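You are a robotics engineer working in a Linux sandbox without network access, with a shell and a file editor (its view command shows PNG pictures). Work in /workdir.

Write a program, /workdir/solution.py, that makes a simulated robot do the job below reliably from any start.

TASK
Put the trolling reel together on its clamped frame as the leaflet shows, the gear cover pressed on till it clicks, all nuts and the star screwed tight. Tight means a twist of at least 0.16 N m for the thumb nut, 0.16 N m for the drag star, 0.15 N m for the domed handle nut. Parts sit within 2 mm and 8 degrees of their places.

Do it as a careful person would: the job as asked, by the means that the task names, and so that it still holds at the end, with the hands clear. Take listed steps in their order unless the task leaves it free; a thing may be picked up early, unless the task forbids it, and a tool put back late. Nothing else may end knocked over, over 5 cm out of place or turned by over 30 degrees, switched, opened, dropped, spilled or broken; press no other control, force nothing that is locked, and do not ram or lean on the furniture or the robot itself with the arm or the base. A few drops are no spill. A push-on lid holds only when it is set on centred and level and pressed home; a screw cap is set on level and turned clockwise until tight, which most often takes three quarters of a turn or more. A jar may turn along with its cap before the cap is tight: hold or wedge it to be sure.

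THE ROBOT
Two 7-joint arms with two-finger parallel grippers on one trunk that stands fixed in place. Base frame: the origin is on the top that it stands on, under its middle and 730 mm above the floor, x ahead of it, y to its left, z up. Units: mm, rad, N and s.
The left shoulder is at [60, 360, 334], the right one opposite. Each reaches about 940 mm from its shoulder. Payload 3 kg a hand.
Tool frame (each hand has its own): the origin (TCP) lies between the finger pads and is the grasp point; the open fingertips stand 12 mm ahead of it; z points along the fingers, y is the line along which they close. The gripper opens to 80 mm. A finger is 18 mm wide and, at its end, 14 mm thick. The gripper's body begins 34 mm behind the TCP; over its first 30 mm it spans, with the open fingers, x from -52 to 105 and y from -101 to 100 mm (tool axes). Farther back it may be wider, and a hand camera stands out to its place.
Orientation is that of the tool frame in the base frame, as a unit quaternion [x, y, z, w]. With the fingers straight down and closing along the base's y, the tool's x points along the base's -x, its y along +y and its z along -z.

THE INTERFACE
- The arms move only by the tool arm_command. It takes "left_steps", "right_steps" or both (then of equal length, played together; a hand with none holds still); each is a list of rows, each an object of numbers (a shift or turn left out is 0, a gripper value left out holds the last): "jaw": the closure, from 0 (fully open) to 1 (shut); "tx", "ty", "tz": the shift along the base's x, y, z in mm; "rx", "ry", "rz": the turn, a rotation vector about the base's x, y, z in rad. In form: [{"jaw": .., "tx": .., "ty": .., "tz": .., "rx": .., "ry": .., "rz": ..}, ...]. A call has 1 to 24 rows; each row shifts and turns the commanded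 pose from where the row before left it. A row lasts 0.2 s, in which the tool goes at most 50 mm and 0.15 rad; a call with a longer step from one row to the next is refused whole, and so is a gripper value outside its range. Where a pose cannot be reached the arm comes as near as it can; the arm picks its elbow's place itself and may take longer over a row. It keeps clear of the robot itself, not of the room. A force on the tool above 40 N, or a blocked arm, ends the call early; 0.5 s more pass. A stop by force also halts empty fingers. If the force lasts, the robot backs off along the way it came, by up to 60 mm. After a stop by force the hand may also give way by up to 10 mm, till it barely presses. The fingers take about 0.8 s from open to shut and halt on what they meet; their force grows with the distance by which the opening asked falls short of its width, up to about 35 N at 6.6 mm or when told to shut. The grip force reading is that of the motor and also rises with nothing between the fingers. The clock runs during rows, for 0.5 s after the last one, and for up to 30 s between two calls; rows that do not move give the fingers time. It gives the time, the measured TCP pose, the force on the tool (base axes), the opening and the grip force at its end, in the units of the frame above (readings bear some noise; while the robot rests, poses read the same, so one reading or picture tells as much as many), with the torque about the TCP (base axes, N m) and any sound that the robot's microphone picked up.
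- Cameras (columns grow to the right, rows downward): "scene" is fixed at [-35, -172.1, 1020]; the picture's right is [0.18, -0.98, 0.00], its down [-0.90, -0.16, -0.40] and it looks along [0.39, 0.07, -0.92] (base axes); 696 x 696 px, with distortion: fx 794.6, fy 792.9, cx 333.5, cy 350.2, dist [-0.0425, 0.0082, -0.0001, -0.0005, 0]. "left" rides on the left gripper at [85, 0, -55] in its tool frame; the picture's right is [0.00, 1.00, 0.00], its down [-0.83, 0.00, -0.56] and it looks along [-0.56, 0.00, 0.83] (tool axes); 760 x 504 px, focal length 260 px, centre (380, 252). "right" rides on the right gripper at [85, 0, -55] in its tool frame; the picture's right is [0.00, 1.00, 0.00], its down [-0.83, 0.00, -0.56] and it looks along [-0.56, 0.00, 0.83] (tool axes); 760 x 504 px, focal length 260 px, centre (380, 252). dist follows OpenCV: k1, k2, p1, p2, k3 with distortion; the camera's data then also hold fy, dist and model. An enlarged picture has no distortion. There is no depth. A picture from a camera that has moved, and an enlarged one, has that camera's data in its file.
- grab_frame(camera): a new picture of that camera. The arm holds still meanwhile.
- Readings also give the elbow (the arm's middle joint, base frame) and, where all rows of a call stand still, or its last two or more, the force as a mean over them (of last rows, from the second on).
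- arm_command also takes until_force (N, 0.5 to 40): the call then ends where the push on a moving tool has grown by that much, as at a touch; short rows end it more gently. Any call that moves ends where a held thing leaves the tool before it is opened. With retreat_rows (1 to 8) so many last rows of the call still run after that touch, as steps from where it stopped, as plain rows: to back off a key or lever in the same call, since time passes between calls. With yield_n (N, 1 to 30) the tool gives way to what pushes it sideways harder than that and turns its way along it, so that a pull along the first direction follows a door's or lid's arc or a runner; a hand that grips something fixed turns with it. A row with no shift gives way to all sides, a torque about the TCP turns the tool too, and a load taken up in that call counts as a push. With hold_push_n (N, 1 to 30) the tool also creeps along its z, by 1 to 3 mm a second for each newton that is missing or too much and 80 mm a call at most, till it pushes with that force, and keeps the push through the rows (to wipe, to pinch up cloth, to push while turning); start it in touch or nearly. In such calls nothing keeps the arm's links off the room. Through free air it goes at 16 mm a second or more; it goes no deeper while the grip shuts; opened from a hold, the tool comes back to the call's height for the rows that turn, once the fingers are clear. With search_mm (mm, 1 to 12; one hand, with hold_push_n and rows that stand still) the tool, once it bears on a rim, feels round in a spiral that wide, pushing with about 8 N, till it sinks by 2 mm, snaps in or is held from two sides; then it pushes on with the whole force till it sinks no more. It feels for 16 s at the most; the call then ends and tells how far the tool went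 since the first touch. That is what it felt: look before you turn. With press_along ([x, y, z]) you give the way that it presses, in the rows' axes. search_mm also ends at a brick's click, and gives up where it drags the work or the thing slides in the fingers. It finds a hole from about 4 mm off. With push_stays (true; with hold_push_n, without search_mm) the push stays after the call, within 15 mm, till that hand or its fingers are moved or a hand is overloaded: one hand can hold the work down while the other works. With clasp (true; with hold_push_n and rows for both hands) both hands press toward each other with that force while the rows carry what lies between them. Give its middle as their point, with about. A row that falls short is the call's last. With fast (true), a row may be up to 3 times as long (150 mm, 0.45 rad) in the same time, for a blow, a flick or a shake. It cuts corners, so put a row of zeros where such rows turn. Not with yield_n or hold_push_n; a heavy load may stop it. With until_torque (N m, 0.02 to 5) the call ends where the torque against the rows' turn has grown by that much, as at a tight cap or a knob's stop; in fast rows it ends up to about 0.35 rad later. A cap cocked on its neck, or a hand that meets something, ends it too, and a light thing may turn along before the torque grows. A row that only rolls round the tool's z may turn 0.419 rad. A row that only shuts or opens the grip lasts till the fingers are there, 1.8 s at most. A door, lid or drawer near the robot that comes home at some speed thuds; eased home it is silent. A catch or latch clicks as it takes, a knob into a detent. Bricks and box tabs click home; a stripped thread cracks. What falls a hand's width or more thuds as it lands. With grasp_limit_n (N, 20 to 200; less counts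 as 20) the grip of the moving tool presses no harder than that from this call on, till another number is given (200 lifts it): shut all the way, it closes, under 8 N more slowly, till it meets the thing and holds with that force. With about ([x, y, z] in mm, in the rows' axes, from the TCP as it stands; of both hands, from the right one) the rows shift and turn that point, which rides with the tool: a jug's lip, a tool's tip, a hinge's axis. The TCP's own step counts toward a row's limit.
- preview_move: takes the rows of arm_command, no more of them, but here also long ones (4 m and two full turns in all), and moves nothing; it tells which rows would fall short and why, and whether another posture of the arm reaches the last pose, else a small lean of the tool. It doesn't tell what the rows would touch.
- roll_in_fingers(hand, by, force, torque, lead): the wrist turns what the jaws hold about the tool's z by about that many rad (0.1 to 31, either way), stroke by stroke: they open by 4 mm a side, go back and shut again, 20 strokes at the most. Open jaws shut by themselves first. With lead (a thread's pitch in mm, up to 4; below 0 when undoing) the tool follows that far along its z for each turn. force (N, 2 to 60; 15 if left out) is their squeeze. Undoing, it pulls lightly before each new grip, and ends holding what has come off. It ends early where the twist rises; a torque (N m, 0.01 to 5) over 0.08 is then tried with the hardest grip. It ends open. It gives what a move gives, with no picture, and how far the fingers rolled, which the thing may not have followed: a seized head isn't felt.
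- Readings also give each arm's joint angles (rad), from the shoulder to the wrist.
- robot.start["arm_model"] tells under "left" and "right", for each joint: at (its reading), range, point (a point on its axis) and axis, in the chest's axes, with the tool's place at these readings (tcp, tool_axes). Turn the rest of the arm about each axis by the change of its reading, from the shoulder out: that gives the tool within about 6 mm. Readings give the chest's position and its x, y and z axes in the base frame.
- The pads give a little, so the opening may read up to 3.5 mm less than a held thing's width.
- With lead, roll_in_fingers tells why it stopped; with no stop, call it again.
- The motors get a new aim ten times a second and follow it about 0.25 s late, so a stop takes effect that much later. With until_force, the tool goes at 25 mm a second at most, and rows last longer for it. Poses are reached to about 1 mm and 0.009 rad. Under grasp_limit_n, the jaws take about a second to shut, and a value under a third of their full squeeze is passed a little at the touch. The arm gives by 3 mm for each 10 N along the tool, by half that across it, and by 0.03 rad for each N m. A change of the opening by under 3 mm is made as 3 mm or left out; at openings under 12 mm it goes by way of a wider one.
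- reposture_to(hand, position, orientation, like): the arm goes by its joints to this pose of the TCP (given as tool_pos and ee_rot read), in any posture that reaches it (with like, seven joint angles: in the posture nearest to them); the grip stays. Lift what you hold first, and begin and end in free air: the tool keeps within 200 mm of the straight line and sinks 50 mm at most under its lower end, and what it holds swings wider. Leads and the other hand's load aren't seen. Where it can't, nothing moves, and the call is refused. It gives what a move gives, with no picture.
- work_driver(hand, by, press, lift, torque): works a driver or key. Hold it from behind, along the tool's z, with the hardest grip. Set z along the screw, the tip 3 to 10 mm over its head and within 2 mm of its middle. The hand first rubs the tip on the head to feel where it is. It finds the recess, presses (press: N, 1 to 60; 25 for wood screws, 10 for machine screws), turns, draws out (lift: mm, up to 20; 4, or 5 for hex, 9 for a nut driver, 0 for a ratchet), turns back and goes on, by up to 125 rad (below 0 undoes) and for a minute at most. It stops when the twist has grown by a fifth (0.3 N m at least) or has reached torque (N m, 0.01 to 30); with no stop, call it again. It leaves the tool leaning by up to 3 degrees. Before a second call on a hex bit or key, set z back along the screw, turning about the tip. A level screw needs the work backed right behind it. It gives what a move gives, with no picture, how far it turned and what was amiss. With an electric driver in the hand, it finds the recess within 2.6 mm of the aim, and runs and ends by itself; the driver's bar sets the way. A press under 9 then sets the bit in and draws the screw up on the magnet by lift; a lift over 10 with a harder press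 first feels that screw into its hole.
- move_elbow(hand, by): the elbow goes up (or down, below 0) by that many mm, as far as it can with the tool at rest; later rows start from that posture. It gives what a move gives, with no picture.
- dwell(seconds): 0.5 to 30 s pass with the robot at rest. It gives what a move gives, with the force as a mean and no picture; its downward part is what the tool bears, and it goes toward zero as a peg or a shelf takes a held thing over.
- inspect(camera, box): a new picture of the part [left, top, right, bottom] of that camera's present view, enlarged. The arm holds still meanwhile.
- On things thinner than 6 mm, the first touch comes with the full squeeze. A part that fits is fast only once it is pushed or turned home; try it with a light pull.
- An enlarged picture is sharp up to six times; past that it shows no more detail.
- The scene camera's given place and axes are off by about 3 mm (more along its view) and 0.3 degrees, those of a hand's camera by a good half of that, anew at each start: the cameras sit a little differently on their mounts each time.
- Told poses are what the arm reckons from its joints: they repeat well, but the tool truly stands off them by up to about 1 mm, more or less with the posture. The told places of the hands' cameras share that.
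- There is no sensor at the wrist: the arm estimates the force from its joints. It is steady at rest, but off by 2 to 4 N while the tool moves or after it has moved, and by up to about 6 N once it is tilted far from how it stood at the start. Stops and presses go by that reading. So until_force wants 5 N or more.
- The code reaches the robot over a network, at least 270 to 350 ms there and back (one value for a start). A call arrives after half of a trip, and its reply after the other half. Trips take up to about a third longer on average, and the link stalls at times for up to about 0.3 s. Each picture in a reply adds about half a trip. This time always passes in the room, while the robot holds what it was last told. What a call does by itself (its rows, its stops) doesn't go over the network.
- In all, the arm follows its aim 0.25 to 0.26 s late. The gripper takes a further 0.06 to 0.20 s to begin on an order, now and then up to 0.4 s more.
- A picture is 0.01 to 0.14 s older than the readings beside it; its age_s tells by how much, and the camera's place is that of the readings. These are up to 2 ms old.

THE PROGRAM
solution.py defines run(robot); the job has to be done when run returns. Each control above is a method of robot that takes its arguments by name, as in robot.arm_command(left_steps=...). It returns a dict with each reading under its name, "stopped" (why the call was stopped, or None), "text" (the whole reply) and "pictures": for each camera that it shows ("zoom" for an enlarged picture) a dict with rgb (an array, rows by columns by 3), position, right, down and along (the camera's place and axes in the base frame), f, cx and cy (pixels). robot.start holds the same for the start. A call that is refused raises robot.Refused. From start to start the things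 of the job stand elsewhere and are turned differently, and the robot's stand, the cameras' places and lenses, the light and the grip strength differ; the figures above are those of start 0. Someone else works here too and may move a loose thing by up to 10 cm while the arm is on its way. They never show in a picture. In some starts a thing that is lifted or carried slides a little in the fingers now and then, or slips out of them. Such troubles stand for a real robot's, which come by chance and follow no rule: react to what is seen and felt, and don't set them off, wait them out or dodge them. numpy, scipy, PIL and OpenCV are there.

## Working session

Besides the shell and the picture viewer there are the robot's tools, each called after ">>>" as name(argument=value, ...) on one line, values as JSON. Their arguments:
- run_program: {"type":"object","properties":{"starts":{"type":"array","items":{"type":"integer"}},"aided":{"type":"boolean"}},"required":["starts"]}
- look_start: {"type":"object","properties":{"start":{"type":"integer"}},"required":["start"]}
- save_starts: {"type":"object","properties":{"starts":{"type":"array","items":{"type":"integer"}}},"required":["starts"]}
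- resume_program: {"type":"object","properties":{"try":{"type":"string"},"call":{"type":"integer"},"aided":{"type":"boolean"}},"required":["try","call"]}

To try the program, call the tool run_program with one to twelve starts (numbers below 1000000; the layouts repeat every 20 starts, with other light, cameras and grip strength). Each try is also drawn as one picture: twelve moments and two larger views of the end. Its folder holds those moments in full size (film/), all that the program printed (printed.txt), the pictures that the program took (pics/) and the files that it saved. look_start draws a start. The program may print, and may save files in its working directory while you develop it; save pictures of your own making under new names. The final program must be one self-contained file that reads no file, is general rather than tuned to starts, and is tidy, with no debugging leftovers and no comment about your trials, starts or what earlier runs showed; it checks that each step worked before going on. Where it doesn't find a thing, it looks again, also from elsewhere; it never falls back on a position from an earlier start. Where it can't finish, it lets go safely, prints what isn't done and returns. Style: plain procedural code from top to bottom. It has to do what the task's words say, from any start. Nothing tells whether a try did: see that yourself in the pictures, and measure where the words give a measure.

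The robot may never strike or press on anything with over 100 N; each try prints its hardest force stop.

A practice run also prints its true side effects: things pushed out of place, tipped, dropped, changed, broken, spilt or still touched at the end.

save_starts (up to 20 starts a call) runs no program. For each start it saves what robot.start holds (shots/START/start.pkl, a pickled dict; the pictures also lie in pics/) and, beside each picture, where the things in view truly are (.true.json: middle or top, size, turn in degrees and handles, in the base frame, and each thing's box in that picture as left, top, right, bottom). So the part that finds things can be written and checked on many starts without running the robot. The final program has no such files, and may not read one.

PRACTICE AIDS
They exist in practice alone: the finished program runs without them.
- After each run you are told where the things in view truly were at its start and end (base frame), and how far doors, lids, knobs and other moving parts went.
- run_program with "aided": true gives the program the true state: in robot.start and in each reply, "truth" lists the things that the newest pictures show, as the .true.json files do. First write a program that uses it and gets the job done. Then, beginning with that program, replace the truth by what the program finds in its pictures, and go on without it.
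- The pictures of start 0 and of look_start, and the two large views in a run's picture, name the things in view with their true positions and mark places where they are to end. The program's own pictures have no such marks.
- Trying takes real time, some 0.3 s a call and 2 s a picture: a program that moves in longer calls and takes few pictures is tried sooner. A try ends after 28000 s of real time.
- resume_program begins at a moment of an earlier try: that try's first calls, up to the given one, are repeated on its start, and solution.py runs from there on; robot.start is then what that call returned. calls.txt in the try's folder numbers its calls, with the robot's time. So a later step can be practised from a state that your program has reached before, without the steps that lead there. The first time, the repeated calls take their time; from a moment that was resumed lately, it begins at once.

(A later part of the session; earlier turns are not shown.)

View /workdir/v/a.png

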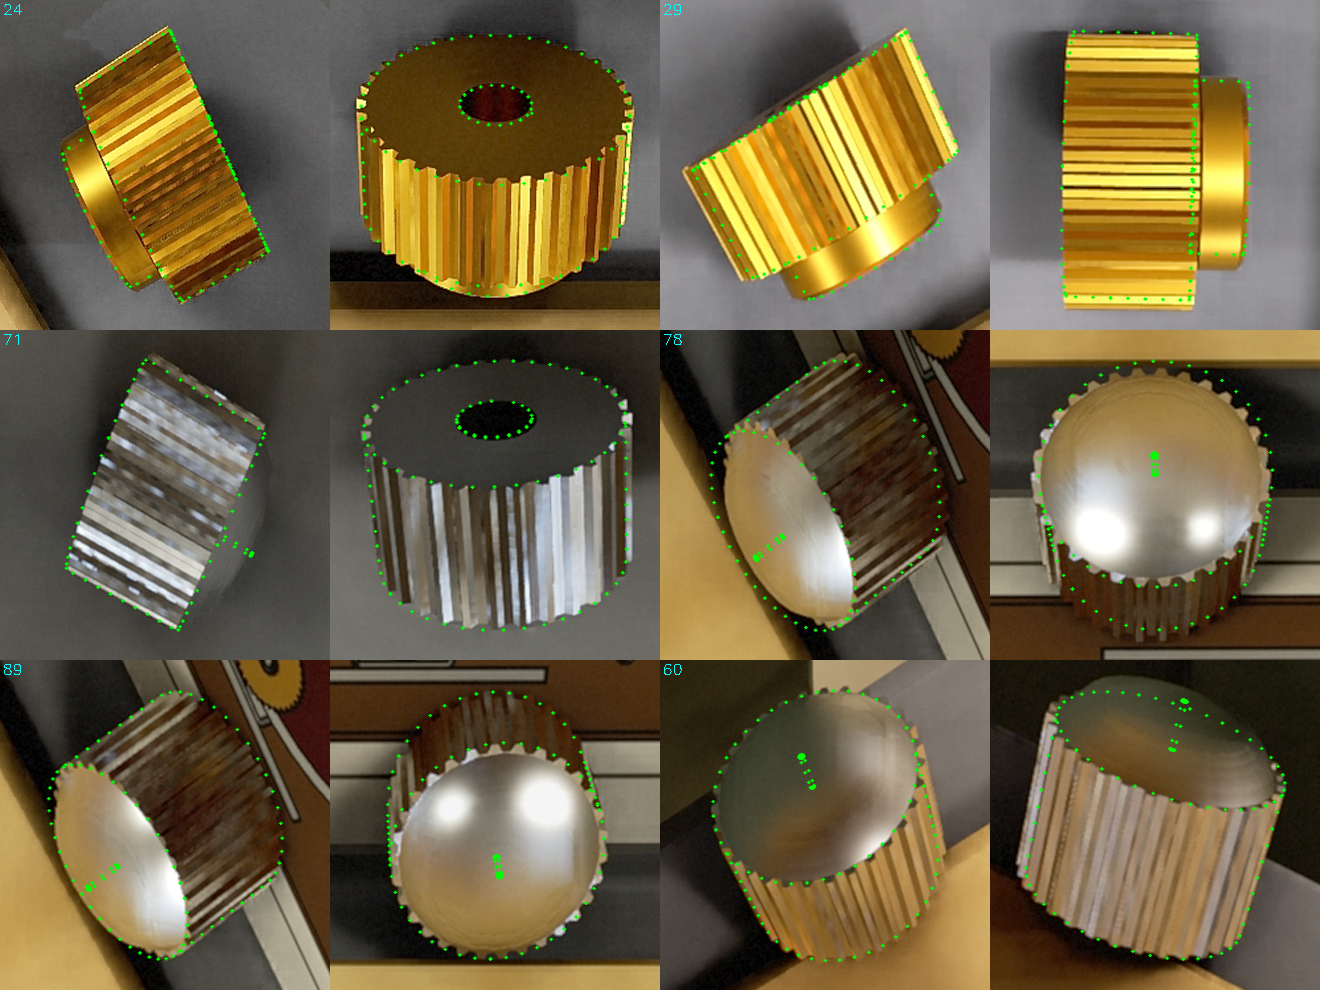

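```bash
cd /workdir/dev; cat src/g_job.py
```

```text
# ---------------------------------------------------------------------------------------------------- handling

def holds(width):
    return abs(reading("grip_width") + 1.1 - width) < 3 + width / 12


def check_hold():
    if not holds(job.held.width):
        raise Setback(f"the {job.held.part.kind} is not in the hand as it should be")


def unlist(part):
    job.parts, job.reel = [[other for other in parts if other is not part] for parts in (job.parts, job.reel)]


def take(part, way, views):
    """Grips the part, after a last look from right above it, and lifts it clear."""
    travel(way.over, way.opening)
    last = picture(middle_of(part), SHAPES[part.kind].radius + 10)
    if refined(part.kind, part.pose, [last], [1.5, 1.5, 0.5, 0.01, 0.01, 0.03], (3, 1.5, 0.7))[1] < 0.3:
        raise Setback(f"the {part.kind} has moved")
    change = refined(part.kind, part.pose, [*views, last], [2, 2, 1, 0.003, 0.003, 0.03], (2, 1, 0.6))[0] @ inverse(part.pose)
    goal = change @ way.end @ way.grip
    settle(change @ way.over)
    for _ in range(2):
        if tool()[2, 3] > goal[2, 3] + 3:
            play(rows_between(tool(), shift(z=4) @ goal, 5) + rows_down(6 if way.rise else 4, 1), until_force=7)
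    if tool()[2, 3] > goal[2, 3] + 3:
        raise Setback(f"the fingers met something on their way down to the {part.kind}")
    play([jaw_row(0)])
    off_x, _, off_z = (inverse(goal) @ tool())[:3, 3]
    if not holds(way.width) or play(rows_between(goal, change @ way.over, 8), until_force=20)["stopped"] and holds(way.width):
        play([jaw_row(way.opening)])
        raise Setback(f"the {part.kind} did not come with the hand")
    job.held = SimpleNamespace(part=part, grip=way.grip @ shift(x=off_x, z=off_z), width=way.width)
    unlist(part)
    update_maps()
    check_hold()


def has_slid():
    """Looks at the part in the hand, corrects the grip and tells whether that has changed by much."""
    kind, hand, held = job.held.part.kind, tool(), inverse(job.held.grip)
    views = [picture(placed(hand @ held, SHAPES[kind].middle), SHAPES[kind].radius + 6)]
    snug = [refined(kind, hand @ shift(z / 4, y, z) @ held @ turn(z=yaw), views, [0.5, 0.7, 0.8, 0.015, 0.015, 0.015], (1.5, 0.8, 0.5), axes=hand[:3, :3])
            for y, z, yaw in grid((0, -1, 1), (0, -1.3, 1.3), (0, -0.05, 0.05) if kind == "cover" else [0])]
    slid = [refined(kind, hand @ shift(x, y, z) @ turn(y=pitch) @ held, views, [3, 1, 3, 0.08, 0.15, 0.08], (4, 2, 1, 0.5), axes=hand[:3, :3])
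            for x, y, z, pitch in grid((-5, 0, 5), (-1, 1), (0, 5), (-0.5, -0.25, 0, 0.25, 0.5))]
    found = max(snug + [(pose, 0.8 * score) for pose, score in slid], key=lambda pair: pair[1])[0]
    job.held.grip = inverse(found) @ hand
    move, spin = difference(hand @ held, found)
    return norm(move) > 3 or norm(spin) > 0.1


def let_go():
    """Opens the fingers a little and draws them up and away. Gives the part, in the pose that it was left in."""
    part, opening = job.held.part, max(job.held.width, reading("grip_width")) + 7
    part.pose, job.held = tool() @ inverse(job.held.grip), None
    play([jaw_row(opening)])
    play(rows_down(-22, 8))
    return part


def set_aside(spot, unsure=False):
    """Sets the held part down on a free spot."""
    travel(shift(z=35) @ spot @ job.held.grip)
    has_slid()
    settle(shift(z=15) @ spot @ job.held.grip)
    play(rows_down(20, 1.5), until_force=6)
    part = let_go()
    part.pose = at_rest(part.kind, part.pose)
    part.dropped = bool(unsure or part.pose[2, 2] < 0.7)
    job.dropped |= {part.kind} if part.dropped else set()
    job.parts.append(part)
    update_maps()


def let_down(goal):
    """Feels the held part down till the tool is at the goal, and tells whether it got there."""
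    for _ in range(2):
        play(rows_down(tool()[2, 3] - goal[2, 3] + 1.5, 2), until_force=7)
        check_hold()
        if tool()[2, 3] > goal[2, 3] + 2.2:
            play(rows_down(0, 1) * 3, hold_push_n=10, search_mm=3, press_along=[0, 0, -1])
        move, spin = difference(goal, tool())
        if norm(move[:2]) > 6 or norm(spin[:2]) > 0.09:
            break
        if move[2] < 2.2:
            return True
    return False


def add_to_reel(part, step, seat):
    unlist(part)
    step.part, part.pose = part, seat
    job.reel.append(part)
    update_maps()


def put_on(step):
    """Carries the held part to its seat, lets it down on to it and lets go."""
    job.clicked = False
    for _ in range(5):
        ways = reel_puts(step, job.held.grip, job.held.width)
        if not ways:
            break
        seat = ways[0].seat
        travel(shift(z=step.depth + 10) @ seat @ job.held.grip)
        check_hold()
        if has_slid():
            continue
        settle(shift(z=step.depth + 3) @ seat @ job.held.grip)
        if let_down(shift(z=ways[0].short) @ seat @ job.held.grip):
            return add_to_reel(let_go(), step, seat)
        checked(play(rows_down(tool()[2, 3] - (seat @ job.held.grip)[2, 3] - step.depth - 10, 8)))
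    raise Setback(f"the {step.kind} does not go on")


def fetch(part, aside=False):
    """Takes the part with the hand that suits it best, to the reel or else to a free spot. Tells whether there was a way."""
    step = min([step for step in job.steps if step.kind == part.kind], key=lambda step: bool(step.part))
    way = plan_for(part, step, aside)
    for _ in range(3):
        use(way.hand if way else nearest_hand(middle_of(part)))
        views = examine(part)
        way = plan_for(part, step, aside)
        if not way:
            break
        if way.hand == job.hand:
            take(part, way, views)
            if way.spot is None:
                put_on(step)
            else:
                set_aside(way.spot)
            return True
    return False


def make_room(part):
    """Moves away the nearest neighbour of a part that the hand cannot get at."""
    job.hard_places.append(middle_of(part))
    neighbours = sorted(job.parts, key=lambda other: norm(middle_of(other) - middle_of(part)))[1:]
    if not any(fetch(other, True) for other in neighbours if norm(middle_of(other) - middle_of(part)) < 170):
        job.stale = True
        raise Setback(f"the hand cannot get at the {part.kind}")


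def lose(part):
    """Notes that a part has to be looked for anew, round the place where it was last."""
    unlist(part)
    job.lost.append((part.kind, middle_of(part)))
    job.dropped.add(part.kind)


def recover():
    """Gets the hand free after a setback. What it still holds is set down, on a free spot if one can be got to."""
    call("dwell", seconds=1)
    update_maps()
    for spot in free_spots(job.held.part.kind, tool()[:3, 3])[:8] if job.held else ():
        if job.held and reading("grip_width") > 3:
            kind, grip = job.held.part.kind, job.held.grip
            tips = [tipping(np.arctan2(grip[2, 0], -grip[2, 2]) / DEG, rest) for rest in (0, 90, 180)]
            ways = [way for tip in tips if tip is not None for way in aside_puts(kind, spot, grip, job.held.width, tip)]
            if ways:
                attempt(set_aside, ways[0].seat, True)
    if job.held:
        if reading("grip_width") > 3:
            play(rows_down(tool()[2, 3], 4), until_force=6)
        lose(let_go())
    else:
        play([jaw_row(reading("grip_width") + 8)] * int(reading("grip_force") > 8) + rows_down(-25, 8))


def attempt(action, *given):
    """Tries an action once and tells whether it worked. The pose that the hand was after is shunned if it did not."""
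    try:
        action(*given)
        return True
    except Setback as reason:
        print(f"Setback: {reason}.")
        job.failures.append((job.hand, job.aim))
        return False


def persist(action, *given, tries=16):
    """Tries an action again and again, and tells whether it worked in the end."""
    for _ in range(tries):
        if attempt(action, *given):
            return True
        attempt(recover)
    return False


# ---------------------------------------------------------------------------------------------------- fastening

def askew(pose, step):
    """How far the step's part is turned from its seat, where that matters."""
    return 0 if step.kind in ROUND else abs(wrapped(yaw_of(pose) - yaw_of(step.seat), np.pi))


def give_up_seat(step, reason):
    lose(step.part)
    step.part = None
    raise Setback(f"the {step.kind} {reason}")


def check_seat(step):
    """Makes sure by sight that the step's part is on its seat. Of a threaded part, it notes how far down and round it is."""
    way_down, views = step.thread[1] if step.thread else 0, []
    for _ in range(2):
        views = two_looks(middle_of(step.part), SHAPES[step.kind].radius + 10, 40 * DEG, views)
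        pose, score = seen_on_reel(step, views, np.arange(-way_down, step.depth, 1.5 if step.thread else 3))
        if score > 0.5 and -way_down - 2.3 < pose[2, 3] - step.seat[2, 3] < 2.3 and askew(pose, step) < 6 * DEG:
            step.part.pose = pose if step.thread else step.part.pose
            return
    give_up_seat(step, "is not on its seat")


def click_home(step):
    """Presses the cover down with the fingertips on both sides of the sleeve, harder each time, till it clicks."""
    poses = np.array([step.seat @ shift(z=66) @ downward(yaw * DEG) for yaw in YAWS])
    for force, pace in ((22, 1), (32, 1), (40, 1), (40, 3)):
        if not job.clicked:
            use(nearest_hand(step.seat[:3, 3]))
            settle(shift(z=-24) @ poses[travel_to_best(poses, np.zeros(len(poses)), 25)])
            play(rows_down(27, pace), until_force=force)
            checked(play(rows_down(-30, 8)))
    if not job.clicked:
        give_up_seat(step, "does not click")


def screw(step, stroke, opening):
    """Turns the step's part clockwise, stroke by stroke, and tells whether it was felt to be tight.

    The last strokes are short rolls that feel the twist, which a pitched hand cannot make. On a tight nut the pads
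    slip, but not on the star, so that is rolled from a turn earlier.
    """
    part, (lead, way_down) = step.part, step.thread
    home = step.seat[2, 3] - way_down
    left = 2 * np.pi * np.clip(part.pose[2, 3] - home, 0, way_down) / lead
    travel(shift(z=20) @ screw_grip(step, part.pose[2, 3], stroke.yaw, stroke.pitch), opening)
    if passable_share([screw_grip(step, home, stroke.yaw - share, stroke.pitch) for share in np.linspace(0, stroke.sweep, 12)]) < 1:
        raise Setback(f"the arm cannot get round the {step.kind}")
    checked(play(rows_down(20, 4), until_force=10))
    tight = False
    while not tight and left > -5 * np.pi:
        plain = stroke.sweep if stroke.pitch else (left + (-2 if step.kind == "star" else 0.8) * np.pi) // SIXTH * SIXTH
        sweep = min(stroke.sweep, max(plain, SIXTH))
        shares = np.linspace(0, sweep, 1 + int(np.ceil(sweep / (0.145 if stroke.pitch else 0.4))))
        heights = home + (left - shares).clip(0) * lead / 2 / np.pi
        poses = [screw_grip(step, height, stroke.yaw - share, stroke.pitch) for height, share in zip(heights, shares)]
        rows = [rows_between(*pair, twist=1)[0] for pair in zip(poses, poses[1:])]
        if plain > 0:
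            stop = play(rows_between(tool(), poses[0]) + [jaw_row(0)] + rows, until_torque=0.5)["stopped"]
            if not opening - 22 < reading("grip_width") < opening - 4 or "force" in (stop or ""):
                raise Setback(f"the fingers do not get round with the {step.kind}")
            tight = bool(stop) and step.kind == "star"
        else:
            checked(play(rows_between(tool(), poses[0])))
            reply = call("roll_in_fingers", hand=job.hand, by=sweep, force=60, torque=TWIST, lead=lead)
            tight = "rose to the torque" in reply["text"]
        done = np.argmin([row_count(tool(), other) for other in poses])
        left -= max(shares[done], sweep / 2)
        part.pose[2, 3] = heights[done]
        back = [{key: -value for key, value in row.items()} for row in rows[:done]][::-1]
        checked(play([jaw_row(opening)] + ([] if tight else back)))
    checked(play(rows_down(-20, 8)))
    return tight


def tighten(step):
    """Screws the step's part down till it is tight and seen to be home. One that was home and is turned on is tight too."""
    opening, nearly_home = 62 if step.kind == "star" else 29, step.seat[2, 3] - step.thread[1] + 1.6
    for _ in range(4):
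        update_maps(without=step.part)
        ways = by_hands(strokes, step, opening)
        update_maps()
        if not ways:
            break
        use(ways[0].hand)
        was_home = step.part.pose[2, 3] < nearly_home
        tight = screw(step, ways[0], opening) or was_home
        check_seat(step)
        if tight and step.part.pose[2, 3] < nearly_home:
            return update_maps()
    raise Setback(f"the {step.kind} does not get tight")


# ---------------------------------------------------------------------------------------------------- the job

def get_ready():
    """Finds the frame, learns from it how both cameras sit, and lists the parts."""
    set_frame(find_frame())
    job.unseen = 105
    update_maps()
    first = nearest_hand(job.frame[:3, 3])
    use(HANDS[1 - HANDS.index(first)])
    other = calibrate()[0]
    use(first)
    pose, views = calibrate()
    job.biases[other_hand()] += (pose - other)[:3, 3]
    set_frame(pose)
    job.reel = [SimpleNamespace(kind="frame", pose=pose)]
    survey(views)


def catch_up():
    """Looks for lost parts, and over the whole workplace if the list of parts is still not right."""
    while job.lost:
        job.stale = not hunt(*job.lost.pop()) or job.stale
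    if job.stale:
        survey()
        for kind in job.dropped:
            if any(step.kind == kind and not step.part for step in job.steps):
                hunt(kind, job.frame[:3, 3])


def on_seat(part, step):
    here, there = body(part), placed(step.seat, SHAPES[step.kind].skin)
    return np.abs([here.min(0) - there.min(0), here.max(0) - there.max(0)]).max() < 3 and askew(part.pose, step) < 4 * DEG


def bring(step):
    """Gets a part for the step on to its seat, by way of free spots if need be."""
    for _ in range(6):
        catch_up()
        parts = sorted([part for part in job.parts if part.kind == step.kind], key=lambda part: -part.score * (1 + part.dropped))
        seated = [part for part in parts if on_seat(part, step)]  # a part that slipped out over its seat may have slid on
        if not parts:
            job.stale = True
            job.dropped.add(step.kind)
            raise Setback(f"the {step.kind} was not found")
        if seated:
            add_to_reel(seated[0], step, step.seat.copy())
        elif not any(fetch(part) for part in parts):
            make_room(parts[0])
        if step.part:
            return
    raise Setback(f"the {step.kind} does not come to lie well")


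def clear_the_way():
    """Moves away the parts that the growing reel would shut in."""
    catch_up()
    for part in list(job.parts):
        if norm(middle_of(part) - job.frame[:3, 3]) < 220 and shut_in(part):
            fetch(part, True)


def do_step(step):
    """Does what is left of one step of the leaflet."""
    if not step.part:
        bring(step)
    check_seat(step)
    if step.kind == "cover":
        click_home(step)
    if step.thread:
        tighten(step)


def run(robot):
    vars(job).update(robot=robot, readings=robot.start, arms=robot.start["arm_model"], chest=np.array(robot.start["chest position"]),
                     mounts={hand: np.eye(4) for hand in HANDS}, biases={hand: np.zeros(3) for hand in HANDS},
                     hand=HANDS[0], held=None, aim=np.eye(4), frame=np.eye(4), parts=[], reel=[], clicked=False,
                     failures=[], barred=[], mistakes=[], hard_places=[], lost=[], dropped=set(), surveys=0, stale=False)
    ready = persist(get_ready)
    job.steps = leaflet_steps()
    left = list(job.steps)
    while ready and left:
        if left[0].kind in ("foot", "head plate"):
            persist(clear_the_way, tries=4)
        if not persist(do_step, left[0]):
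            break
        left.pop(0)
    persist(park, tries=4)
    print("Not done: " + ", ".join(step.kind for step in left) if left else "The reel is put together.")
```

```bash
cd /workdir/dev; cat src/e_plan.py
```

```text
# ---------------------------------------------------------------------------------------------------- planning

YAWS = np.arange(0, 360, 15)
ENDS, SIDES = np.array([90, 270]), np.array([0, 180])  # turns of the tool that close it along a part's x, or along its y
# Ways to hold each part: turns of the tool, the place between the pads, the fingertips' height over the part's bottom.
# A part is put on the reel in the first of its ways; the others serve to get it out of a tight place.
GRIPS = {"foot": [(np.r_[ENDS, SIDES], (0, 0), 40)], "pillar": [(YAWS, (0, 0), 39)], "spool": [(YAWS, (0, 0), 68)],
         "head plate": [(YAWS, SHAFT, 35)], "thumb nut": [(YAWS, (0, 0), 2.5)], "main gear": [(YAWS, (0, 0), -4)],
         "pinion": [(YAWS, (0, 0), 2.5)], "black washer": [(YAWS, (0, 0), -5)], "steel washer": [(YAWS, (0, 0), -4)],
         "sleeve": [(YAWS, (0, 0), 3)], "star": [(YAWS[::4], (0, 0), -3)], "domed nut": [(YAWS, (0, 0), 2.5)],
         "cover": [(np.r_[SIDES, SIDES + 12, SIDES - 12], (0, 0), 15),
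                   (np.r_[SIDES + 24, SIDES - 24], (0, 0), 11), (np.r_[ENDS, ENDS + 15, ENDS - 15], (-8.3, 0), 11)],
         "handle": [(ENDS, (0, 0), 0.5), *[(YAWS, (0, y), 10) for y in (-48, 48)]]}
PITCHES = (0, 10, -10, 20, -20, 30, -30, 38, -38, 45, -45, 48, 52, -52, 58)
SIDE_PITCHES = (75, -75, 90, -90, 105, -105, -125, -132, 160, -160, 180)  # for parts that lie or are upside down
ROUND = ("pillar", "spool", "thumb nut", "main gear", "pinion", "black washer", "steel washer", "sleeve", "star", "domed nut")
TWIST, SIXTH = 0.17, 60 * DEG  # the torque in N m that counts as tight, and the turn from one arm of the star to the next
LEAST_PITCH, MOST_LEAN = -18, 24  # at a lower pitch the camera meets the table; a part set down with more lean may fall over


def leaflet_steps():
    """The leaflet's steps, in order.

    Each has its part's seat, the depth by which the part is let down on to it and how far it may be left to slide by
    itself. A threaded part also has its thread's lead and the height that it is then screwed down by.
    """
    steps = [("foot", RODS[0], 30, 75, 0), *[("pillar", rod, 30, 75, 10) for rod in RODS[1:]], ("spool", (0, 0), 21, 76, 0),
             ("head plate", (0, 0), 86, 27, 0), *[("thumb nut", rod, 99, 6, 0, 0.8, 5) for rod in RODS],
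             ("main gear", SHAFT, 96, 60, 24), ("pinion", (0, 0), 94, 19, 14), ("black washer", SHAFT, 106, 50, 18),
             ("steel washer", SHAFT, 109, 47, 15), ("sleeve", SHAFT, 112, 44, 9), ("cover", SHAFT, 95.5, 61, 4),
             ("star", SHAFT, 134, 22, 0, 1.0, 6), ("handle", SHAFT, 142.5, 14, 0), ("domed nut", SHAFT, 152, 4, 0, 1.0, 6)]
    return [SimpleNamespace(kind=kind, seat=job.frame @ shift(*place, height), depth=depth, drop=drop, thread=thread, part=None)
            for kind, place, height, depth, drop, *thread in steps]


def grip_pose(place, tips, yaw, pitch):
    """The tool's pose on a part. From above, the fingers' lowest corner is at the height of the tips."""
    if abs(pitch) > 60 * DEG:
        return shift(*place, tips + 7) @ downward(yaw, pitch) @ shift(z=-8)
    depth = 12 - 7 * np.cos(pitch) ** 4  # where the part's axis crosses the middle of the pads
    return (shift(*place, tips + (12 - depth) * np.cos(pitch) + 9 * abs(np.sin(pitch))) @ downward(yaw, pitch)
            @ shift(z=-depth))


def pinched(kind, grip):
    """The part's width between the pads, or 0 if they miss it or if the hand would touch it elsewhere."""
    points = placed(inverse(grip), SHAPES[kind].skin)
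    near = (np.abs(points - [0, 0, 1.75]) < [9, 42, 9.75]).all(1)
    if near.sum() < 8 or abs(points[near, 1].max() + points[near, 1].min()) > 3:
        return 0
    width = np.ptp(points[near, 1])
    boxes = np.vstack([finger_boxes(width + 2), np.add(HAND_BOXES, [[-3], [3]])])
    return 0 if ((points[:, None] > boxes[:, 0]) & (points[:, None] < boxes[:, 1])).all(2).any() else width


def grips_on(part, drag=0):
    """The grips that suit the part as it lies, each with the tool's pose over it.

    The standing foot may also be taken askew; it then turns as the fingers shut. With a drag the tool stands that far
    beside the part, and one finger draws the part over to the other.
    """
    shape, top, ways = SHAPES[part.kind], body(part)[:, 2].max(), []
    ground = np.where(job.heights < middle_of(part)[2], job.heights, job.ground)
    ends = [part.pose] + [part.pose @ turned_about(shape.middle * [0, 0, 1], (np.pi, 0, 0))] * (part.kind in REVERSIBLE)
    standing = max(end[2, 2] for end in ends) > 0.7
    skews = (0, 15, -15, 28, -28, 38, -38) if standing and part.kind == "foot" else [0]
    for lying, skew, (number, (yaws, place, height)) in product(ends, skews, enumerate(GRIPS[part.kind])):
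        for yaw, pitch in product(ENDS if skew else yaws, PITCHES + (() if standing else SIDE_PITCHES)):
            grip, end = grip_pose(place, height, yaw * DEG, pitch * DEG), lying @ turn(z=skew * DEG)
            end = shift(*drag * (end @ grip)[:2, 1]) @ end
            if (end @ grip)[2, 2] > -0.45 or abs((end @ grip)[2, 1]) > 0.3 or not 0 < (width := pinched(part.kind, grip)) < 74 - 2 * abs(drag):
                continue
            tips = grid([-9, 0, 9], np.outer([-1, 1], width / 2 + np.array([0, 7, 14, 20])).ravel(), [12])
            rise = max(0.0, 0.7 - headroom(ground, (end @ grip)[None], tips)[0])
            pose = shift(z=rise) @ end @ grip
            if rise == 0 or abs(pinched(part.kind, inverse(end) @ pose) - width) < 2:
                over = shift(z=max(24, top + 12 - placed(pose, tips)[:, 2].min())) @ pose
                ways.append(SimpleNamespace(end=end, grip=inverse(end) @ pose, over=over, width=width, yaw=yaw, pitch=pitch,
                                            span=2 * round(width / 2 + abs(skew) / 4 + abs(drag)), rise=rise, final=number == 0 and abs(pitch) <= 52,
                                            cost=10 * np.arccos(min(-pose[2, 2], 1)) + 10 * abs(pose[2, 1]) + rise / 3 + abs(skew) / 3))
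    return ways


def picks(ways):
    """Those of the grips that the working hand can get to, each with its opening and cost; the cheapest first."""
    found = []
    for span, play_room in product({way.span for way in ways}, (14, 7)):
        alike, opening = [way for way in ways if way.span == span], min(span + play_room, 80)
        poses = np.array([np.linspace(way.end @ way.grip, way.over, 3) for way in alike])
        joints, grade = graded(poses, (min(way.width for way in alike), opening))
        costs = effort(poses[:, 2], joints[:, 2]) + 10 / grade.min(1).clip(1, 8) + (14 - play_room) / 5
        found += [SimpleNamespace(**{**vars(way), "hand": job.hand, "opening": opening, "cost": way.cost + cost})
                  for way, cost, margins, angles in zip(alike, costs, grade, joints) if margins.min() and np.ptp(angles[:, 6]) < 1]
    return sorted(found, key=lambda way: way.cost)


def puts(seats, depth, drop, grip, width):
    """The ways to let a part down on to one of the seats, the cheapest first. Each tells how far short to let go."""
    shorts = np.unique(np.linspace(0, drop, 4))
    poses = np.array([[shift(z=rise) @ seat @ grip for rise in (*shorts, (drop + depth) / 2, depth + 10)] for seat in seats])
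    joints, grade = graded(poses, (width, width + 7))
    ways = []
    for seat, angles, margins, cost in zip(seats, joints, grade, effort(poses[:, -1], joints[:, -1])):
        ways += [SimpleNamespace(seat=seat, short=short, cost=cost + 10 / min(margins[number:].min(), 8) + short / 5)
                 for number, short in enumerate(shorts) if margins[number:].min() and np.ptp(angles[number:, 6]) < 1]
    return sorted(ways, key=lambda way: way.cost)


def reel_puts(step, grip, width):
    turns = YAWS if step.kind in ROUND else SIDES if step.kind == "handle" else [0]
    return puts([step.seat @ turn(z=yaw * DEG) for yaw in turns], step.depth, step.drop, grip, width)


def by_hands(function, *given):
    """The ways that the function finds for either hand, the cheapest first. A change of hands costs extra."""
    working, ways = job.hand, []
    for job.hand in HANDS:
        ways += [SimpleNamespace(**{**vars(way), "hand": job.hand, "cost": way.cost + 0.5 * (job.hand != working)})
                 for way in function(*given)]
    job.hand = working
    return sorted(ways, key=lambda way: way.cost)


def direct_picks(grips, step):
    """The picks from which the working hand can go on to put the part on the reel, with the cost of both."""
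    found, put_costs = [], {}
    for way in picks([way for way in grips if way.final]):
        if found and way.cost > min(other.cost for other in found) - 1:
            break
        key = (way.pitch, 0 if step.kind in ROUND else way.yaw)
        if key not in put_costs:
            put_costs[key] = [put.cost for put in reel_puts(step, way.grip, way.width)[:1]]
        found += [SimpleNamespace(**{**vars(way), "cost": way.cost + cost + abs(way.pitch) / 20, "spot": None}) for cost in put_costs[key]]
    return found


def free_spots(kind, near):
    """Level places with room for a part of this kind, apart from each other and from hard places; open ones near the point first."""
    size = int(SHAPES[kind].radius + 8) // 2 * 2 + 1
    level = cv2.dilate(job.maps[2], np.ones((size, size))) == cv2.erode(job.ground, np.ones((size, size)))
    rooms = [np.minimum(MAP_CELL * cv2.distanceTransform(np.uint8(job.maps[2] < top), cv2.DIST_L2, 3), 130) for top in (12, 32)]
    spots = placed(job.frame, grid(np.arange(-200, 171, 10), np.arange(-330, 291, 10), [0]))
    spots[:, 2] = job.ground[cells(spots)]
    reach = norm(spots[:, :2] - shoulder(job.hand)[:2])
    costs = (norm(spots - near) / 150 - sum(rooms)[cells(spots)] / 40 + (np.abs(reach - 550) - 200).clip(0) / 20
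             + (165 - norm(spots - job.frame[:3, 3])).clip(0) / 8)
    found = []
    for spot in spots[np.argsort(costs)]:
        if (level[cells(spot)] and spot[2] < 10 and all(norm(spot - other) > 70 for other in found)
                and all(norm(spot - other) > 170 for other in job.hard_places)):
            found.append(spot)
    return found


def tipping(pitch, rest):
    """How far to turn a part about the closing line to set it down upright (0), on its side (90) or upside down (180).

    The part is held at the pitch. In a steep grip it is set down leaning, and rights itself. None if that is too much.
    """
    tip = min((rest, -rest), key=lambda tip: abs(wrapped(pitch + tip - 20, 360)))
    held = wrapped(pitch + tip, 360)
    return tip + np.clip(LEAST_PITCH - held, 0, MOST_LEAN) if -52 <= held <= 58 else None


def aside_puts(kind, spot, grip, width, tip):
    """The ways to set a part down on a spot, turned by the tip about the closing line. Tall parts are stood straight."""
    shape = SHAPES[kind]
    pose = turn(*(0 if kind in TALL and abs(tip) < 45 else tip * DEG) * grip[:3, 1]) @ shift(*-shape.middle)
    pose[2, 3] -= placed(pose, shape.skin)[:, 2].min()
    return puts([shift(*spot) @ turn(z=yaw * DEG) @ pose for yaw in YAWS], 25, 0, grip, width)


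def at_rest(kind, pose):
    """The pose that a part takes when it is let go in this one."""
    shape, axis = SHAPES[kind], pose[:3, 2]
    righted = unit(axis * ([0, 0, 1] if abs(axis[2]) > 0.7 else [1, 1, 0]))
    level = turned_about(placed(pose, shape.middle), unit(np.cross(axis, righted)) * np.arccos(min(axis @ righted, 1))) @ pose
    return shift(z=placed(pose, shape.skin)[:, 2].min() - placed(level, shape.skin)[:, 2].min()) @ level


def aside_picks(grips, part, step, rest):
    """The best pick to set the part down in that rest, at a spot from which it can go on to the reel or to a better rest."""
    ways = picks([way for way in grips if tipping(way.pitch, rest) is not None])
    ways = sorted({(way.pitch, way.final): way for way in reversed(ways)}.values(), key=lambda way: way.cost)
    found = []
    for number, spot in enumerate(free_spots(part.kind, part.pose[:3, 3])[:8]):
        options = [(way, aside_puts(part.kind, spot, way.grip, way.width, tipping(way.pitch, rest))) for way in ways[:3]]
        for way, put in [(way, put) for way, some in options for put in some[:1 if part.kind in ROUND and not rest else 12:3]][:5]:
            later = grips_on(SimpleNamespace(kind=part.kind, pose=at_rest(part.kind, put.seat)))
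            onward = (by_hands(picks, [grip for grip in later if tipping(grip.pitch, rest - 90) is not None]) if rest
                      else by_hands(direct_picks, later, step))
            found += [SimpleNamespace(**{**vars(way), "cost": way.cost + put.cost + then.cost, "spot": put.seat}) for then in onward[:1]]
            if onward and onward[0].cost < 10 + 3 * number:
                return found
    return found


def plan_for(part, step, aside):
    """The best way to take the part: for the reel if that can be done, or else to set it down elsewhere, as upright as may be."""
    update_maps(without=part)
    ways = []
    offsets = (0, 5, -5) if part.kind in ROUND and part.kind != "star" else [0]  # finer turns of the tool, where needed
    for drags, offset in product(([0], [12, -12], [24, -24]), offsets):
        turned = SimpleNamespace(kind=part.kind, pose=part.pose @ turn(z=offset * DEG))
        grips = [] if ways else [grip for drag in drags for grip in grips_on(turned, drag)]
        if grips:
            ways = [] if aside else by_hands(direct_picks, grips, step)
            for rest in (0, 90, 180)[:1 + round(np.arccos(np.clip(max(way.end[2, 2] for way in grips), -1, 1)) / (90 * DEG))]:
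                if not ways or not rest and ways[0].cost > 24:
                    ways += by_hands(aside_picks, grips, part, step, rest)
    update_maps()
    return min(ways, key=lambda way: way.cost, default=None)


def shut_in(part):
    """Whether the part will be much harder to take than now, or in few ways only, once the reel has grown up to its step."""
    before = job.steps[:max(number for number, step in enumerate(job.steps) if step.kind == part.kind)]
    grips, parts, reel, costs = grips_on(part), job.parts, job.reel, []
    later = [other for other in parts if other.kind == part.kind or all(step.kind != other.kind for step in before)]
    for job.parts, job.reel in ((later, [SimpleNamespace(kind=step.kind, pose=step.seat) for step in before]), (parts, reel)):
        update_maps(without=part)
        costs.append([way.cost for way in by_hands(picks, grips)] + [99])
    return len(costs[0]) < 10 or costs[0][0] > costs[1][0] + 4


def screw_grip(step, height, yaw, pitch):
    """The tool's pose for screwing the step's part, which stands at this height.

    The fingertips keep clear of the handle under the domed nut, and an upright hand passes over the shaft beside a thumb nut.
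    """
    _, place, tips = GRIPS[step.kind][0]
    lowest = step.seat[2, 3] + (3.5 if step.kind == "thumb nut" and not pitch else -1 if step.kind == "domed nut" else -10)
    return shift(*step.seat[:2, 3]) @ grip_pose(place, max(height + tips, lowest), yaw, pitch)


def strokes(step, opening):
    """The clear strokes for screwing the step's part: pitch, first yaw and sweep. The cheapest come first."""
    pose, spacing = step.part.pose, 60 if step.kind == "star" else 5  # the fingers go between the star's arms
    yaws, found = yaw_of(pose) + np.arange(0, 360, 5) * DEG, []
    for pitch in np.array([0, 10, -10, 15, -15, 20, -20, 25, -25, 30, -30]) * DEG:
        poses = np.array([[screw_grip(step, step.seat[2, 3] + rise, yaw, pitch) for rise in (-step.thread[1], 0, 20)] for yaw in yaws])
        joints, grade = graded(poses, opening)
        costs = effort(poses[:, 2], joints[:, 2]) / 2 + 20 * abs(pitch)
        for margin, first in product((4, 2), range(0, len(yaws), spacing // 5)):
            clear = (grade.min(1) >= margin) & (np.abs(joints[:, 0, 6] - np.roll(joints[:, 0, 6], 1)) < 1)
            sweep = 5 * (np.argmin(np.r_[clear[first - np.arange(61)], False]) - 1) // spacing * spacing
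            if sweep >= 15:
                found.append(SimpleNamespace(pitch=pitch, yaw=yaws[first], sweep=sweep * DEG, cost=costs[first] + 400 / sweep + 24 / margin))
    return sorted(found, key=lambda stroke: stroke.cost)
```

```bash
cd /workdir/dev; cat src/d_arm.py
```

```text
# ---------------------------------------------------------------------------------------------------- the arm

HANDS = ("right", "left")
CAMERA = np.array([[0, -0.8266, -0.5628, 85], [1, 0, 0, 0], [0, -0.5628, 0.8266, -55], [0, 0, 0, 1]])
HAND_BOXES = [((-21, -101, -64), (21, 101, -34)), ((-32, -103, -104), (32, 103, -50)), ((-52, -22, -104), (-21, 22, -45)),
              ((32, -8, -92), (70, 8, -58)), ((66, -14, -80), (105, 14, -36))]
FINGER_BOXES = [((-9, 0, -8), (9, 14, 12)), ((-10.5, 5, -20), (10.5, 20, -8)), ((-10.5, 5, -34), (10.5, 27, -20))]
HAND_CORNERS = np.array([(0, -100, -70), (0, 100, -70), (100, 0, -60), (0, 0, 0)])
MARGINS = (1, 2, 4, 8, 16)  # clearances that a pose is graded by


def call(name, **given):
    try:
        reply = getattr(job.robot, name)(**given)
    except job.robot.Refused as reason:
        raise Setback(f"the robot refused: {reason}") from None
    if "left_tool_pos" in reply:
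        job.readings = reply
    job.clicked |= "snap" in reply["text"].partition("heard:")[2].partition("\n")[0]
    return reply


def reading(name):
    return np.array(job.readings[f"{job.hand}_{name}"], float)


def tool():
    pose = shift(*(reading("tool_pos") + job.biases[job.hand]))
    pose[:3, :3] = Rotation.from_quat(reading("ee_rot")).as_matrix()
    return pose


def other_hand():
    return HANDS[1 - HANDS.index(job.hand)]


def shoulder(hand):
    return np.add(job.arms[hand]["point"][0], job.chest)


def nearest_hand(point):
    return min(HANDS, key=lambda hand: norm(shoulder(hand) - point))


def chain(joints):
    """For rows of joint angles: the joints' axes, points on them and the tool's poses."""
    arm = job.arms[job.hand]
    poses = np.tile(shift(*job.chest), (len(joints), 1, 1))
    axes, points = [], []
    for angles, axis, point in zip((joints - arm["at"]).T, unit(np.array(arm["axis"])), np.array(arm["point"])):
        axes.append(poses[:, :3, :3] @ axis)
        points.append(poses[:, :3, :3] @ point + poses[:, :3, 3])
        step = np.tile(np.eye(4), (len(joints), 1, 1))
        step[:, :3, :3] = Rotation.from_rotvec(np.outer(angles, axis)).as_matrix()
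        step[:, :3, 3] = point - step[:, :3, :3] @ point
        poses = poses @ step
    home = shift(*arm["tcp"])
    home[:3, :3] = np.transpose(arm["tool_axes"])
    return np.stack(axes, 1), np.stack(points, 1), poses @ home


def postures(poses):
    """Joint angles with the elbow up for tool poses, and whether they reach them with some travel to spare.

    The elbow may fold a little past its limit here, as the robot makes up for that by swinging it aside.
    """
    poses = np.reshape(poses, (-1, 4, 4))
    side = 1 if job.hand == "right" else -1
    wrist = poses[:, :3, 3] - 207 * poses[:, :3, 2] - shoulder(job.hand)
    bearing = np.arctan2(wrist[:, 1], wrist[:, 0])
    joints = np.tile([0, 0.1, 0, 2.1, 0, 0.9, 0], (len(poses), 1))
    joints[:, 0] = side * bearing
    joints[:, 6] = side * (bearing - np.arctan2(-poses[:, 0, 1], poses[:, 1, 1]))
    for _ in range(20):
        axes, points, reached = chain(joints)
        error = np.c_[(poses - reached)[:, :3, 3] / 300,
                      Rotation.from_matrix(poses[:, :3, :3] @ reached[:, :3, :3].transpose(0, 2, 1)).as_rotvec(),
                      -joints[:, 2]]
        slopes = np.concatenate([np.cross(axes, reached[:, None, :3, 3] - points) / 300, axes,
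                                 np.tile(np.eye(7)[:, 2:3], (len(poses), 1, 1))], 2)
        step = np.linalg.solve(slopes @ slopes.transpose(0, 2, 1) + 1e-3 * np.eye(7), slopes @ error[..., None])[..., 0]
        joints += step / np.maximum(1, np.abs(step).max(1, keepdims=True) / 0.5)
    low, high = np.transpose(job.arms[job.hand]["range"])
    middle = (low[6] + high[6]) / 2
    joints[:, 6] = middle + wrapped(joints[:, 6] - middle)
    inside = (joints > low + [0.1, 0.1, 0, 0.35, 1.0, 0.7, 0.08]) & (joints < high - [0.1, 0.1, 0, -0.06, 1.0, 0.1, 0.08])
    return joints, inside.all(1) & (norm(error) < 0.01)


def box_skin(low, high, spacing):
    points = grid(*[np.linspace(a, b, int(np.ceil((b - a) / spacing)) + 1) for a, b in zip(low, high)])
    return points[((points == low) | (points == high)).any(1)]


def finger_boxes(opening, spared=0.0):
    """The boxes of both fingers, without a layer of their inner sides. A pair of openings gives all that they sweep."""
    boxes = np.array(FINGER_BOXES, float)
    boxes[..., 1] = boxes[..., 1].clip(spared) + np.divide(opening, 2)
    return np.sort(np.vstack([boxes, boxes * [1, -1, 1]]), 1)


HAND_POINTS = np.vstack([box_skin(*box, 6) for box in HAND_BOXES] + [prism(-160, -104, circle(45)).edges[::2, 0]])


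def update_maps(without=None):
    """Draws the obstacle maps anew from the fixtures and the parts, each widened by its margin."""
    job.heights = job.fixed.copy()
    for part in job.parts + job.reel:
        if part is not without:
            points = body(part)
            np.maximum.at(job.heights, cells(points), points[:, 2])
    job.maps = {margin: widened(np.maximum(job.heights, job.unseen), margin) for margin in MARGINS}
    job.link_maps = {}
    for hand in HANDS:
        (foot_x, foot_y), others = cells(shoulder(hand)), job.maps[16].copy()
        others[:foot_x + 56, foot_y - 60:foot_y + 60] = 0  # the arm keeps its links off its own foot by itself
        job.link_maps[hand] = cv2.dilate(others, np.ones((41, 41)))


def headroom(heights, poses, points):
    """How far the lowest of the points stays above the height map, for each pose."""
    gaps = []
    for some in np.array_split(poses, 1 + len(poses) // 64):
        world = points @ some[:, :3, :3].transpose(0, 2, 1) + some[:, None, :3, 3]
        gaps.append((world[..., 2] - heights[cells(world)]).min(1))
    return np.concatenate(gaps)


def arm_clear(poses, joints):
    """In which of the poses the arm's links pass all obstacles, and arm and hand keep away from the other shoulder."""
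    points = chain(joints)[1]
    links = np.stack([poses[:, :3, 3] - 210 * poses[:, :3, 2]]
                     + [points[:, 3] + share * (points[:, 4] - points[:, 3]) for share in (0.25, 0.5, 0.75, 1)], 1)
    corners = HAND_CORNERS @ poses[:, :3, :3].transpose(0, 2, 1) + poses[:, None, :3, 3]
    ahead, beside, above = np.moveaxis(links - shoulder(other_hand()), 2, 0)
    return ((links[..., 2] - job.link_maps[job.hand][cells(links)] > 60).all(1)
            & (np.hypot(ahead / np.interp(above, (-100, -15), (200, 260)), beside / 200) > 1).all(1)
            & (norm((corners - shoulder(other_hand())) * [1, 1, 0.8]) > 160).all(1))


def clearance(poses, joints, opening, load=None):
    """The widest of MARGINS by which hand, arm and load pass all obstacles in each pose, or 0."""
    free = arm_clear(poses, joints)
    grade = np.zeros(len(poses))
    for margin in MARGINS:
        fingers = np.vstack([box_skin(*box, 4) for box in finger_boxes(opening, min(margin + 1.5, 13))])
        for shape, above in ((fingers, -0.6 if margin < 16 else 8), (HAND_POINTS, min(margin, 8)), (load, min(margin, 8))):
            if shape is not None and free.any():
                free[free] = headroom(job.maps[margin], poses[free], shape) > above
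        grade[free] = margin
    return grade


def nearness(poses, other, distance, angle):
    """Which of the poses lie near the other one, which are turned like it and which are pitched like it."""
    return [norm(poses[:, :3, column] - other[:3, column]) < most for column, most in ((3, distance), (0, angle), (2, 0.1))]


def graded(poses, opening, load=None):
    """The postures for an array of poses of any shape, and their clearances, which are 0 out of reach."""
    flat = np.reshape(poses, (-1, 4, 4))
    joints, reached = postures(flat)
    for hand, barred in job.barred:
        reached &= (hand != job.hand) | ~np.all(nearness(flat, barred, 25, 0.35), 0)
    grade = np.zeros(len(flat))
    if reached.any():
        grade[reached] = clearance(flat[reached], joints[reached], opening, load)
    return joints.reshape(*np.shape(poses)[:-2], 7), grade.reshape(np.shape(poses)[:-2])


def effort(poses, joints):
    """A cost for going to each pose. It grows with the joints' travel, near the elbow's limits and with each failure near that pose."""
    cost = np.abs(joints - reading("joint angles")).max(1) / 4 + 6 * (0.75 - joints[:, 3]).clip(0) + 30 * (joints[:, 3] - 2.9).clip(0)
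    for hand, failed in job.failures:
        near, turned_alike, pitched_alike = nearness(poses, failed, 60, 0.6)
        cost += (hand == job.hand) * near * (1 + 3 * turned_alike * (1 + pitched_alike))
    return cost


def row_count(start, goal, pace=48.0, twist=0.145):
    move, spin = difference(start, goal)
    return max(norm(move) / pace, norm(spin) / twist)


def rows_between(start, goal, pace=48.0, twist=0.145):
    count = max(1, int(np.ceil(row_count(start, goal, pace, twist))))
    return [dict(zip(("tx", "ty", "tz", "rx", "ry", "rz"), np.hstack(difference(start, goal)) / count)) for _ in range(count)]


def rows_down(depth, pace):
    return rows_between(np.eye(4), shift(z=-depth), pace)


def jaw_row(opening):
    return {"jaw": 1 - min(opening, 80) / 80}


def play(rows, **how):
    """Runs rows of any number. The reply is that of the last call; a stop ends them."""
    for first in range(0, len(rows), 24):
        reply = call("arm_command", **{job.hand + "_steps": rows[first:first + 24]}, **how)
        if reply["stopped"]:
            break
    return reply


def checked(reply):
    if reply["stopped"]:
        raise Setback(f"the hand was stopped: {reply['stopped']}")


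def settle(goal):
    """Takes the tool straight to a pose nearby, and corrects it till it is there."""
    for share in (1, 0.6, 0.5):
        checked(play([{key: share * value for key, value in row.items()} for row in rows_between(tool(), goal)]))
        move, spin = difference(tool(), goal)
        if norm(move[:2]) < 0.6 and norm(spin) < 0.009:
            break
    if norm(move) > 3 or norm(spin) > 0.04:
        raise Setback("the hand fell short of its pose")


def corners(pose, joints, height):
    """Poses at the height over the given one, with their postures: right above it first, then aside and turned a little."""
    if pose[2, 3] >= height:
        return [(pose, joints)]
    point = pose[:3, 3]
    away, out = [unit((point - shoulder(hand)) * [1, 1, 0]) for hand in (nearest_hand(point), job.hand)]
    asides = [0 * away] + [far * way for far in (20, 45, 80, 130) for way in (away, unit(away + [1, 0, 0]), -out)]
    poses = np.array([shift(*(aside + [0, 0, height - point[2]])) @ turned_about(point, (0, 0, yaw)) @ pose
                      for yaw in (0, 0.5, -0.5) for aside in asides])
    found, reached = postures(poses)
    reached &= (np.abs(found[:, 6] - joints[6]) < 2) & arm_clear(poses, found)
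    return list(zip(poses[reached], found[reached]))


def swing(first, last):
    """The tool's poses, about a row apart, while the joints go evenly from one posture to another."""
    poses = chain(np.linspace(first, last, 21))[2]
    count = 20 * max(row_count(*pair) for pair in zip(poses, poses[1:]))
    return list(chain(np.linspace(first, last, int(1.1 * count) + 2)[1:])[2])


def passable_share(poses):
    """The share of the way through the poses that the robot itself finds it can go."""
    poses = [tool(), poses[0], *poses[1:-2][::1 + len(poses) // 20], *poses[-2:]]
    rows = [rows_between(*pair, 4000, 4)[0] for pair in zip(poses, poses[1:])]
    trouble = call("preview_move", **{job.hand + "_steps": rows})["text"].partition("fall short: row")[2]
    if "no clear posture" in trouble:
        job.barred.append((job.hand, poses[-1]))
        raise Setback("the hand cannot reach its goal")
    return (int(trouble.replace(",", " ").split()[0]) - 1) / len(rows) if trouble else 1


def route(start, goal, opening, load):
    """The lowest clear way up, across by the joints and down: the poses from its first corner to its second."""
    def clear(poses, joints, width):
        aside = [norm(poses[:, :2, 3] - end[:2, 3]) + 100 * norm(poses[:, :3, 0] - end[:3, 0]) for end in (start, goal)]
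        return (clearance(poses, joints, width, load) >= np.select([aside[0] < 5, np.minimum(*aside) < 30], [0, 1], margin)).all()

    def legs(end, joints, width):
        return (pair for pair in corners(end, joints, height)[:12] if clear(np.linspace(end, pair[0], 20), np.linspace(joints, pair[1], 20), width))

    (first, last), reached = postures([start, goal])
    if not reached[0] or abs(first[6] - reading("joint angles")[6]) > 2:
        first = reading("joint angles")
    lowest, previews = 0, 0
    if norm(goal[:2, 3] - start[:2, 3]) > 130:  # a long way also passes over parts that may have been moved into it
        lowest = max([body(part)[:, 2].max() for part in job.parts] + [45]) + 12 + (15 if load is None else load[:, 2].max())
    for margin, height in product((16, 4), lowest + np.array([0, 40, 70, 110, 150, 190, 230, 280, 340, 400])):
        ups, downs = legs(start, first, reading("grip_width")), legs(goal, last, opening)
        up, down = next(ups, None), next(downs, None)
        while up and down and previews < 40:
            sweep = np.linspace(up[1], down[1], 8 + int(40 * np.abs(down[1] - up[1]).max()))
            if not clear(chain(sweep)[2], sweep, opening):
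                break
            across = [up[0], *swing(up[1], down[1])[:-1], down[0]]
            share, previews = passable_share([*across, goal]), previews + 1
            if share == 1:
                return across
            up, down = (next(ups, None), down) if share < 0.5 else (up, next(downs, None))
    raise Setback("there is no clear way for the hand")


def raise_elbow():
    if chain(postures(tool())[0])[1][0, 3, 2] - reading("elbow")[2] > 30:
        checked(call("move_elbow", hand=job.hand, by=300))


def travel(goal, opening=None):
    """Takes the tool to a pose by a clear way, with what it holds. Empty fingers go to the opening as it sets off."""
    job.aim, start = goal, tool()
    load = placed(inverse(job.held.grip), thinned(SHAPES[job.held.part.kind].skin, 3)) if job.held else None
    poses = route(start, goal, opening or reading("grip_width"), load)
    rows = rows_between(start, poses[0]) if poses[0][2, 3] > start[2, 3] else []
    if opening and abs(opening - reading("grip_width")) > 2:
        rows.append(jaw_row(opening))
    if rows:
        checked(play(rows))
    checked(play([row for pair in zip(poses, poses[1:]) for row in rows_between(*pair)]))
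    raise_elbow()
    if row_count(tool(), poses[-1]) > 0.1:
        settle(poses[-1])
    if poses[-1][2, 3] > goal[2, 3]:
        checked(play(rows_between(tool(), goal)))


def travel_to_best(poses, costs, opening=None, margin=4):
    """Goes to the cheapest of the poses that the hand can get to, and gives its number."""
    joints, grade = graded(poses, opening or reading("grip_width"))
    for _ in range(6):
        total = np.where(grade >= margin, costs + effort(poses, joints) + 8 / np.maximum(grade, 1), np.inf)
        if np.isinf(total.min()):
            break
        try:
            travel(poses[total.argmin()], opening)
            return total.argmin()
        except Setback:
            job.failures.append((job.hand, job.aim))
            grade[total.argmin()] = 0
            if job.readings["stopped"]:
                raise
    raise Setback("the hand found no place to go to")


def park():
    """Takes the working hand out of the way, to its own side, and farther back if the frame stands close to its shoulder."""
    side, foot = 1 if job.hand == "left" else -1, shoulder(job.hand)[:2]
    places = [(115, 600, 350)] * int(norm(job.frame[:2, 3] - foot) < 350) + [(bearing, 400, 400) for bearing in (85, 70, 55, 40, 25)]
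    poses = [shift(*foot, height) @ turn(z=side * bearing * DEG) @ shift(x=out) @ downward(0) for bearing, out, height in places]
    travel_to_best(np.array(poses), 2.0 * np.arange(len(poses)), margin=16)


def use(hand):
    if hand != job.hand:
        park()
        job.hand = hand
```

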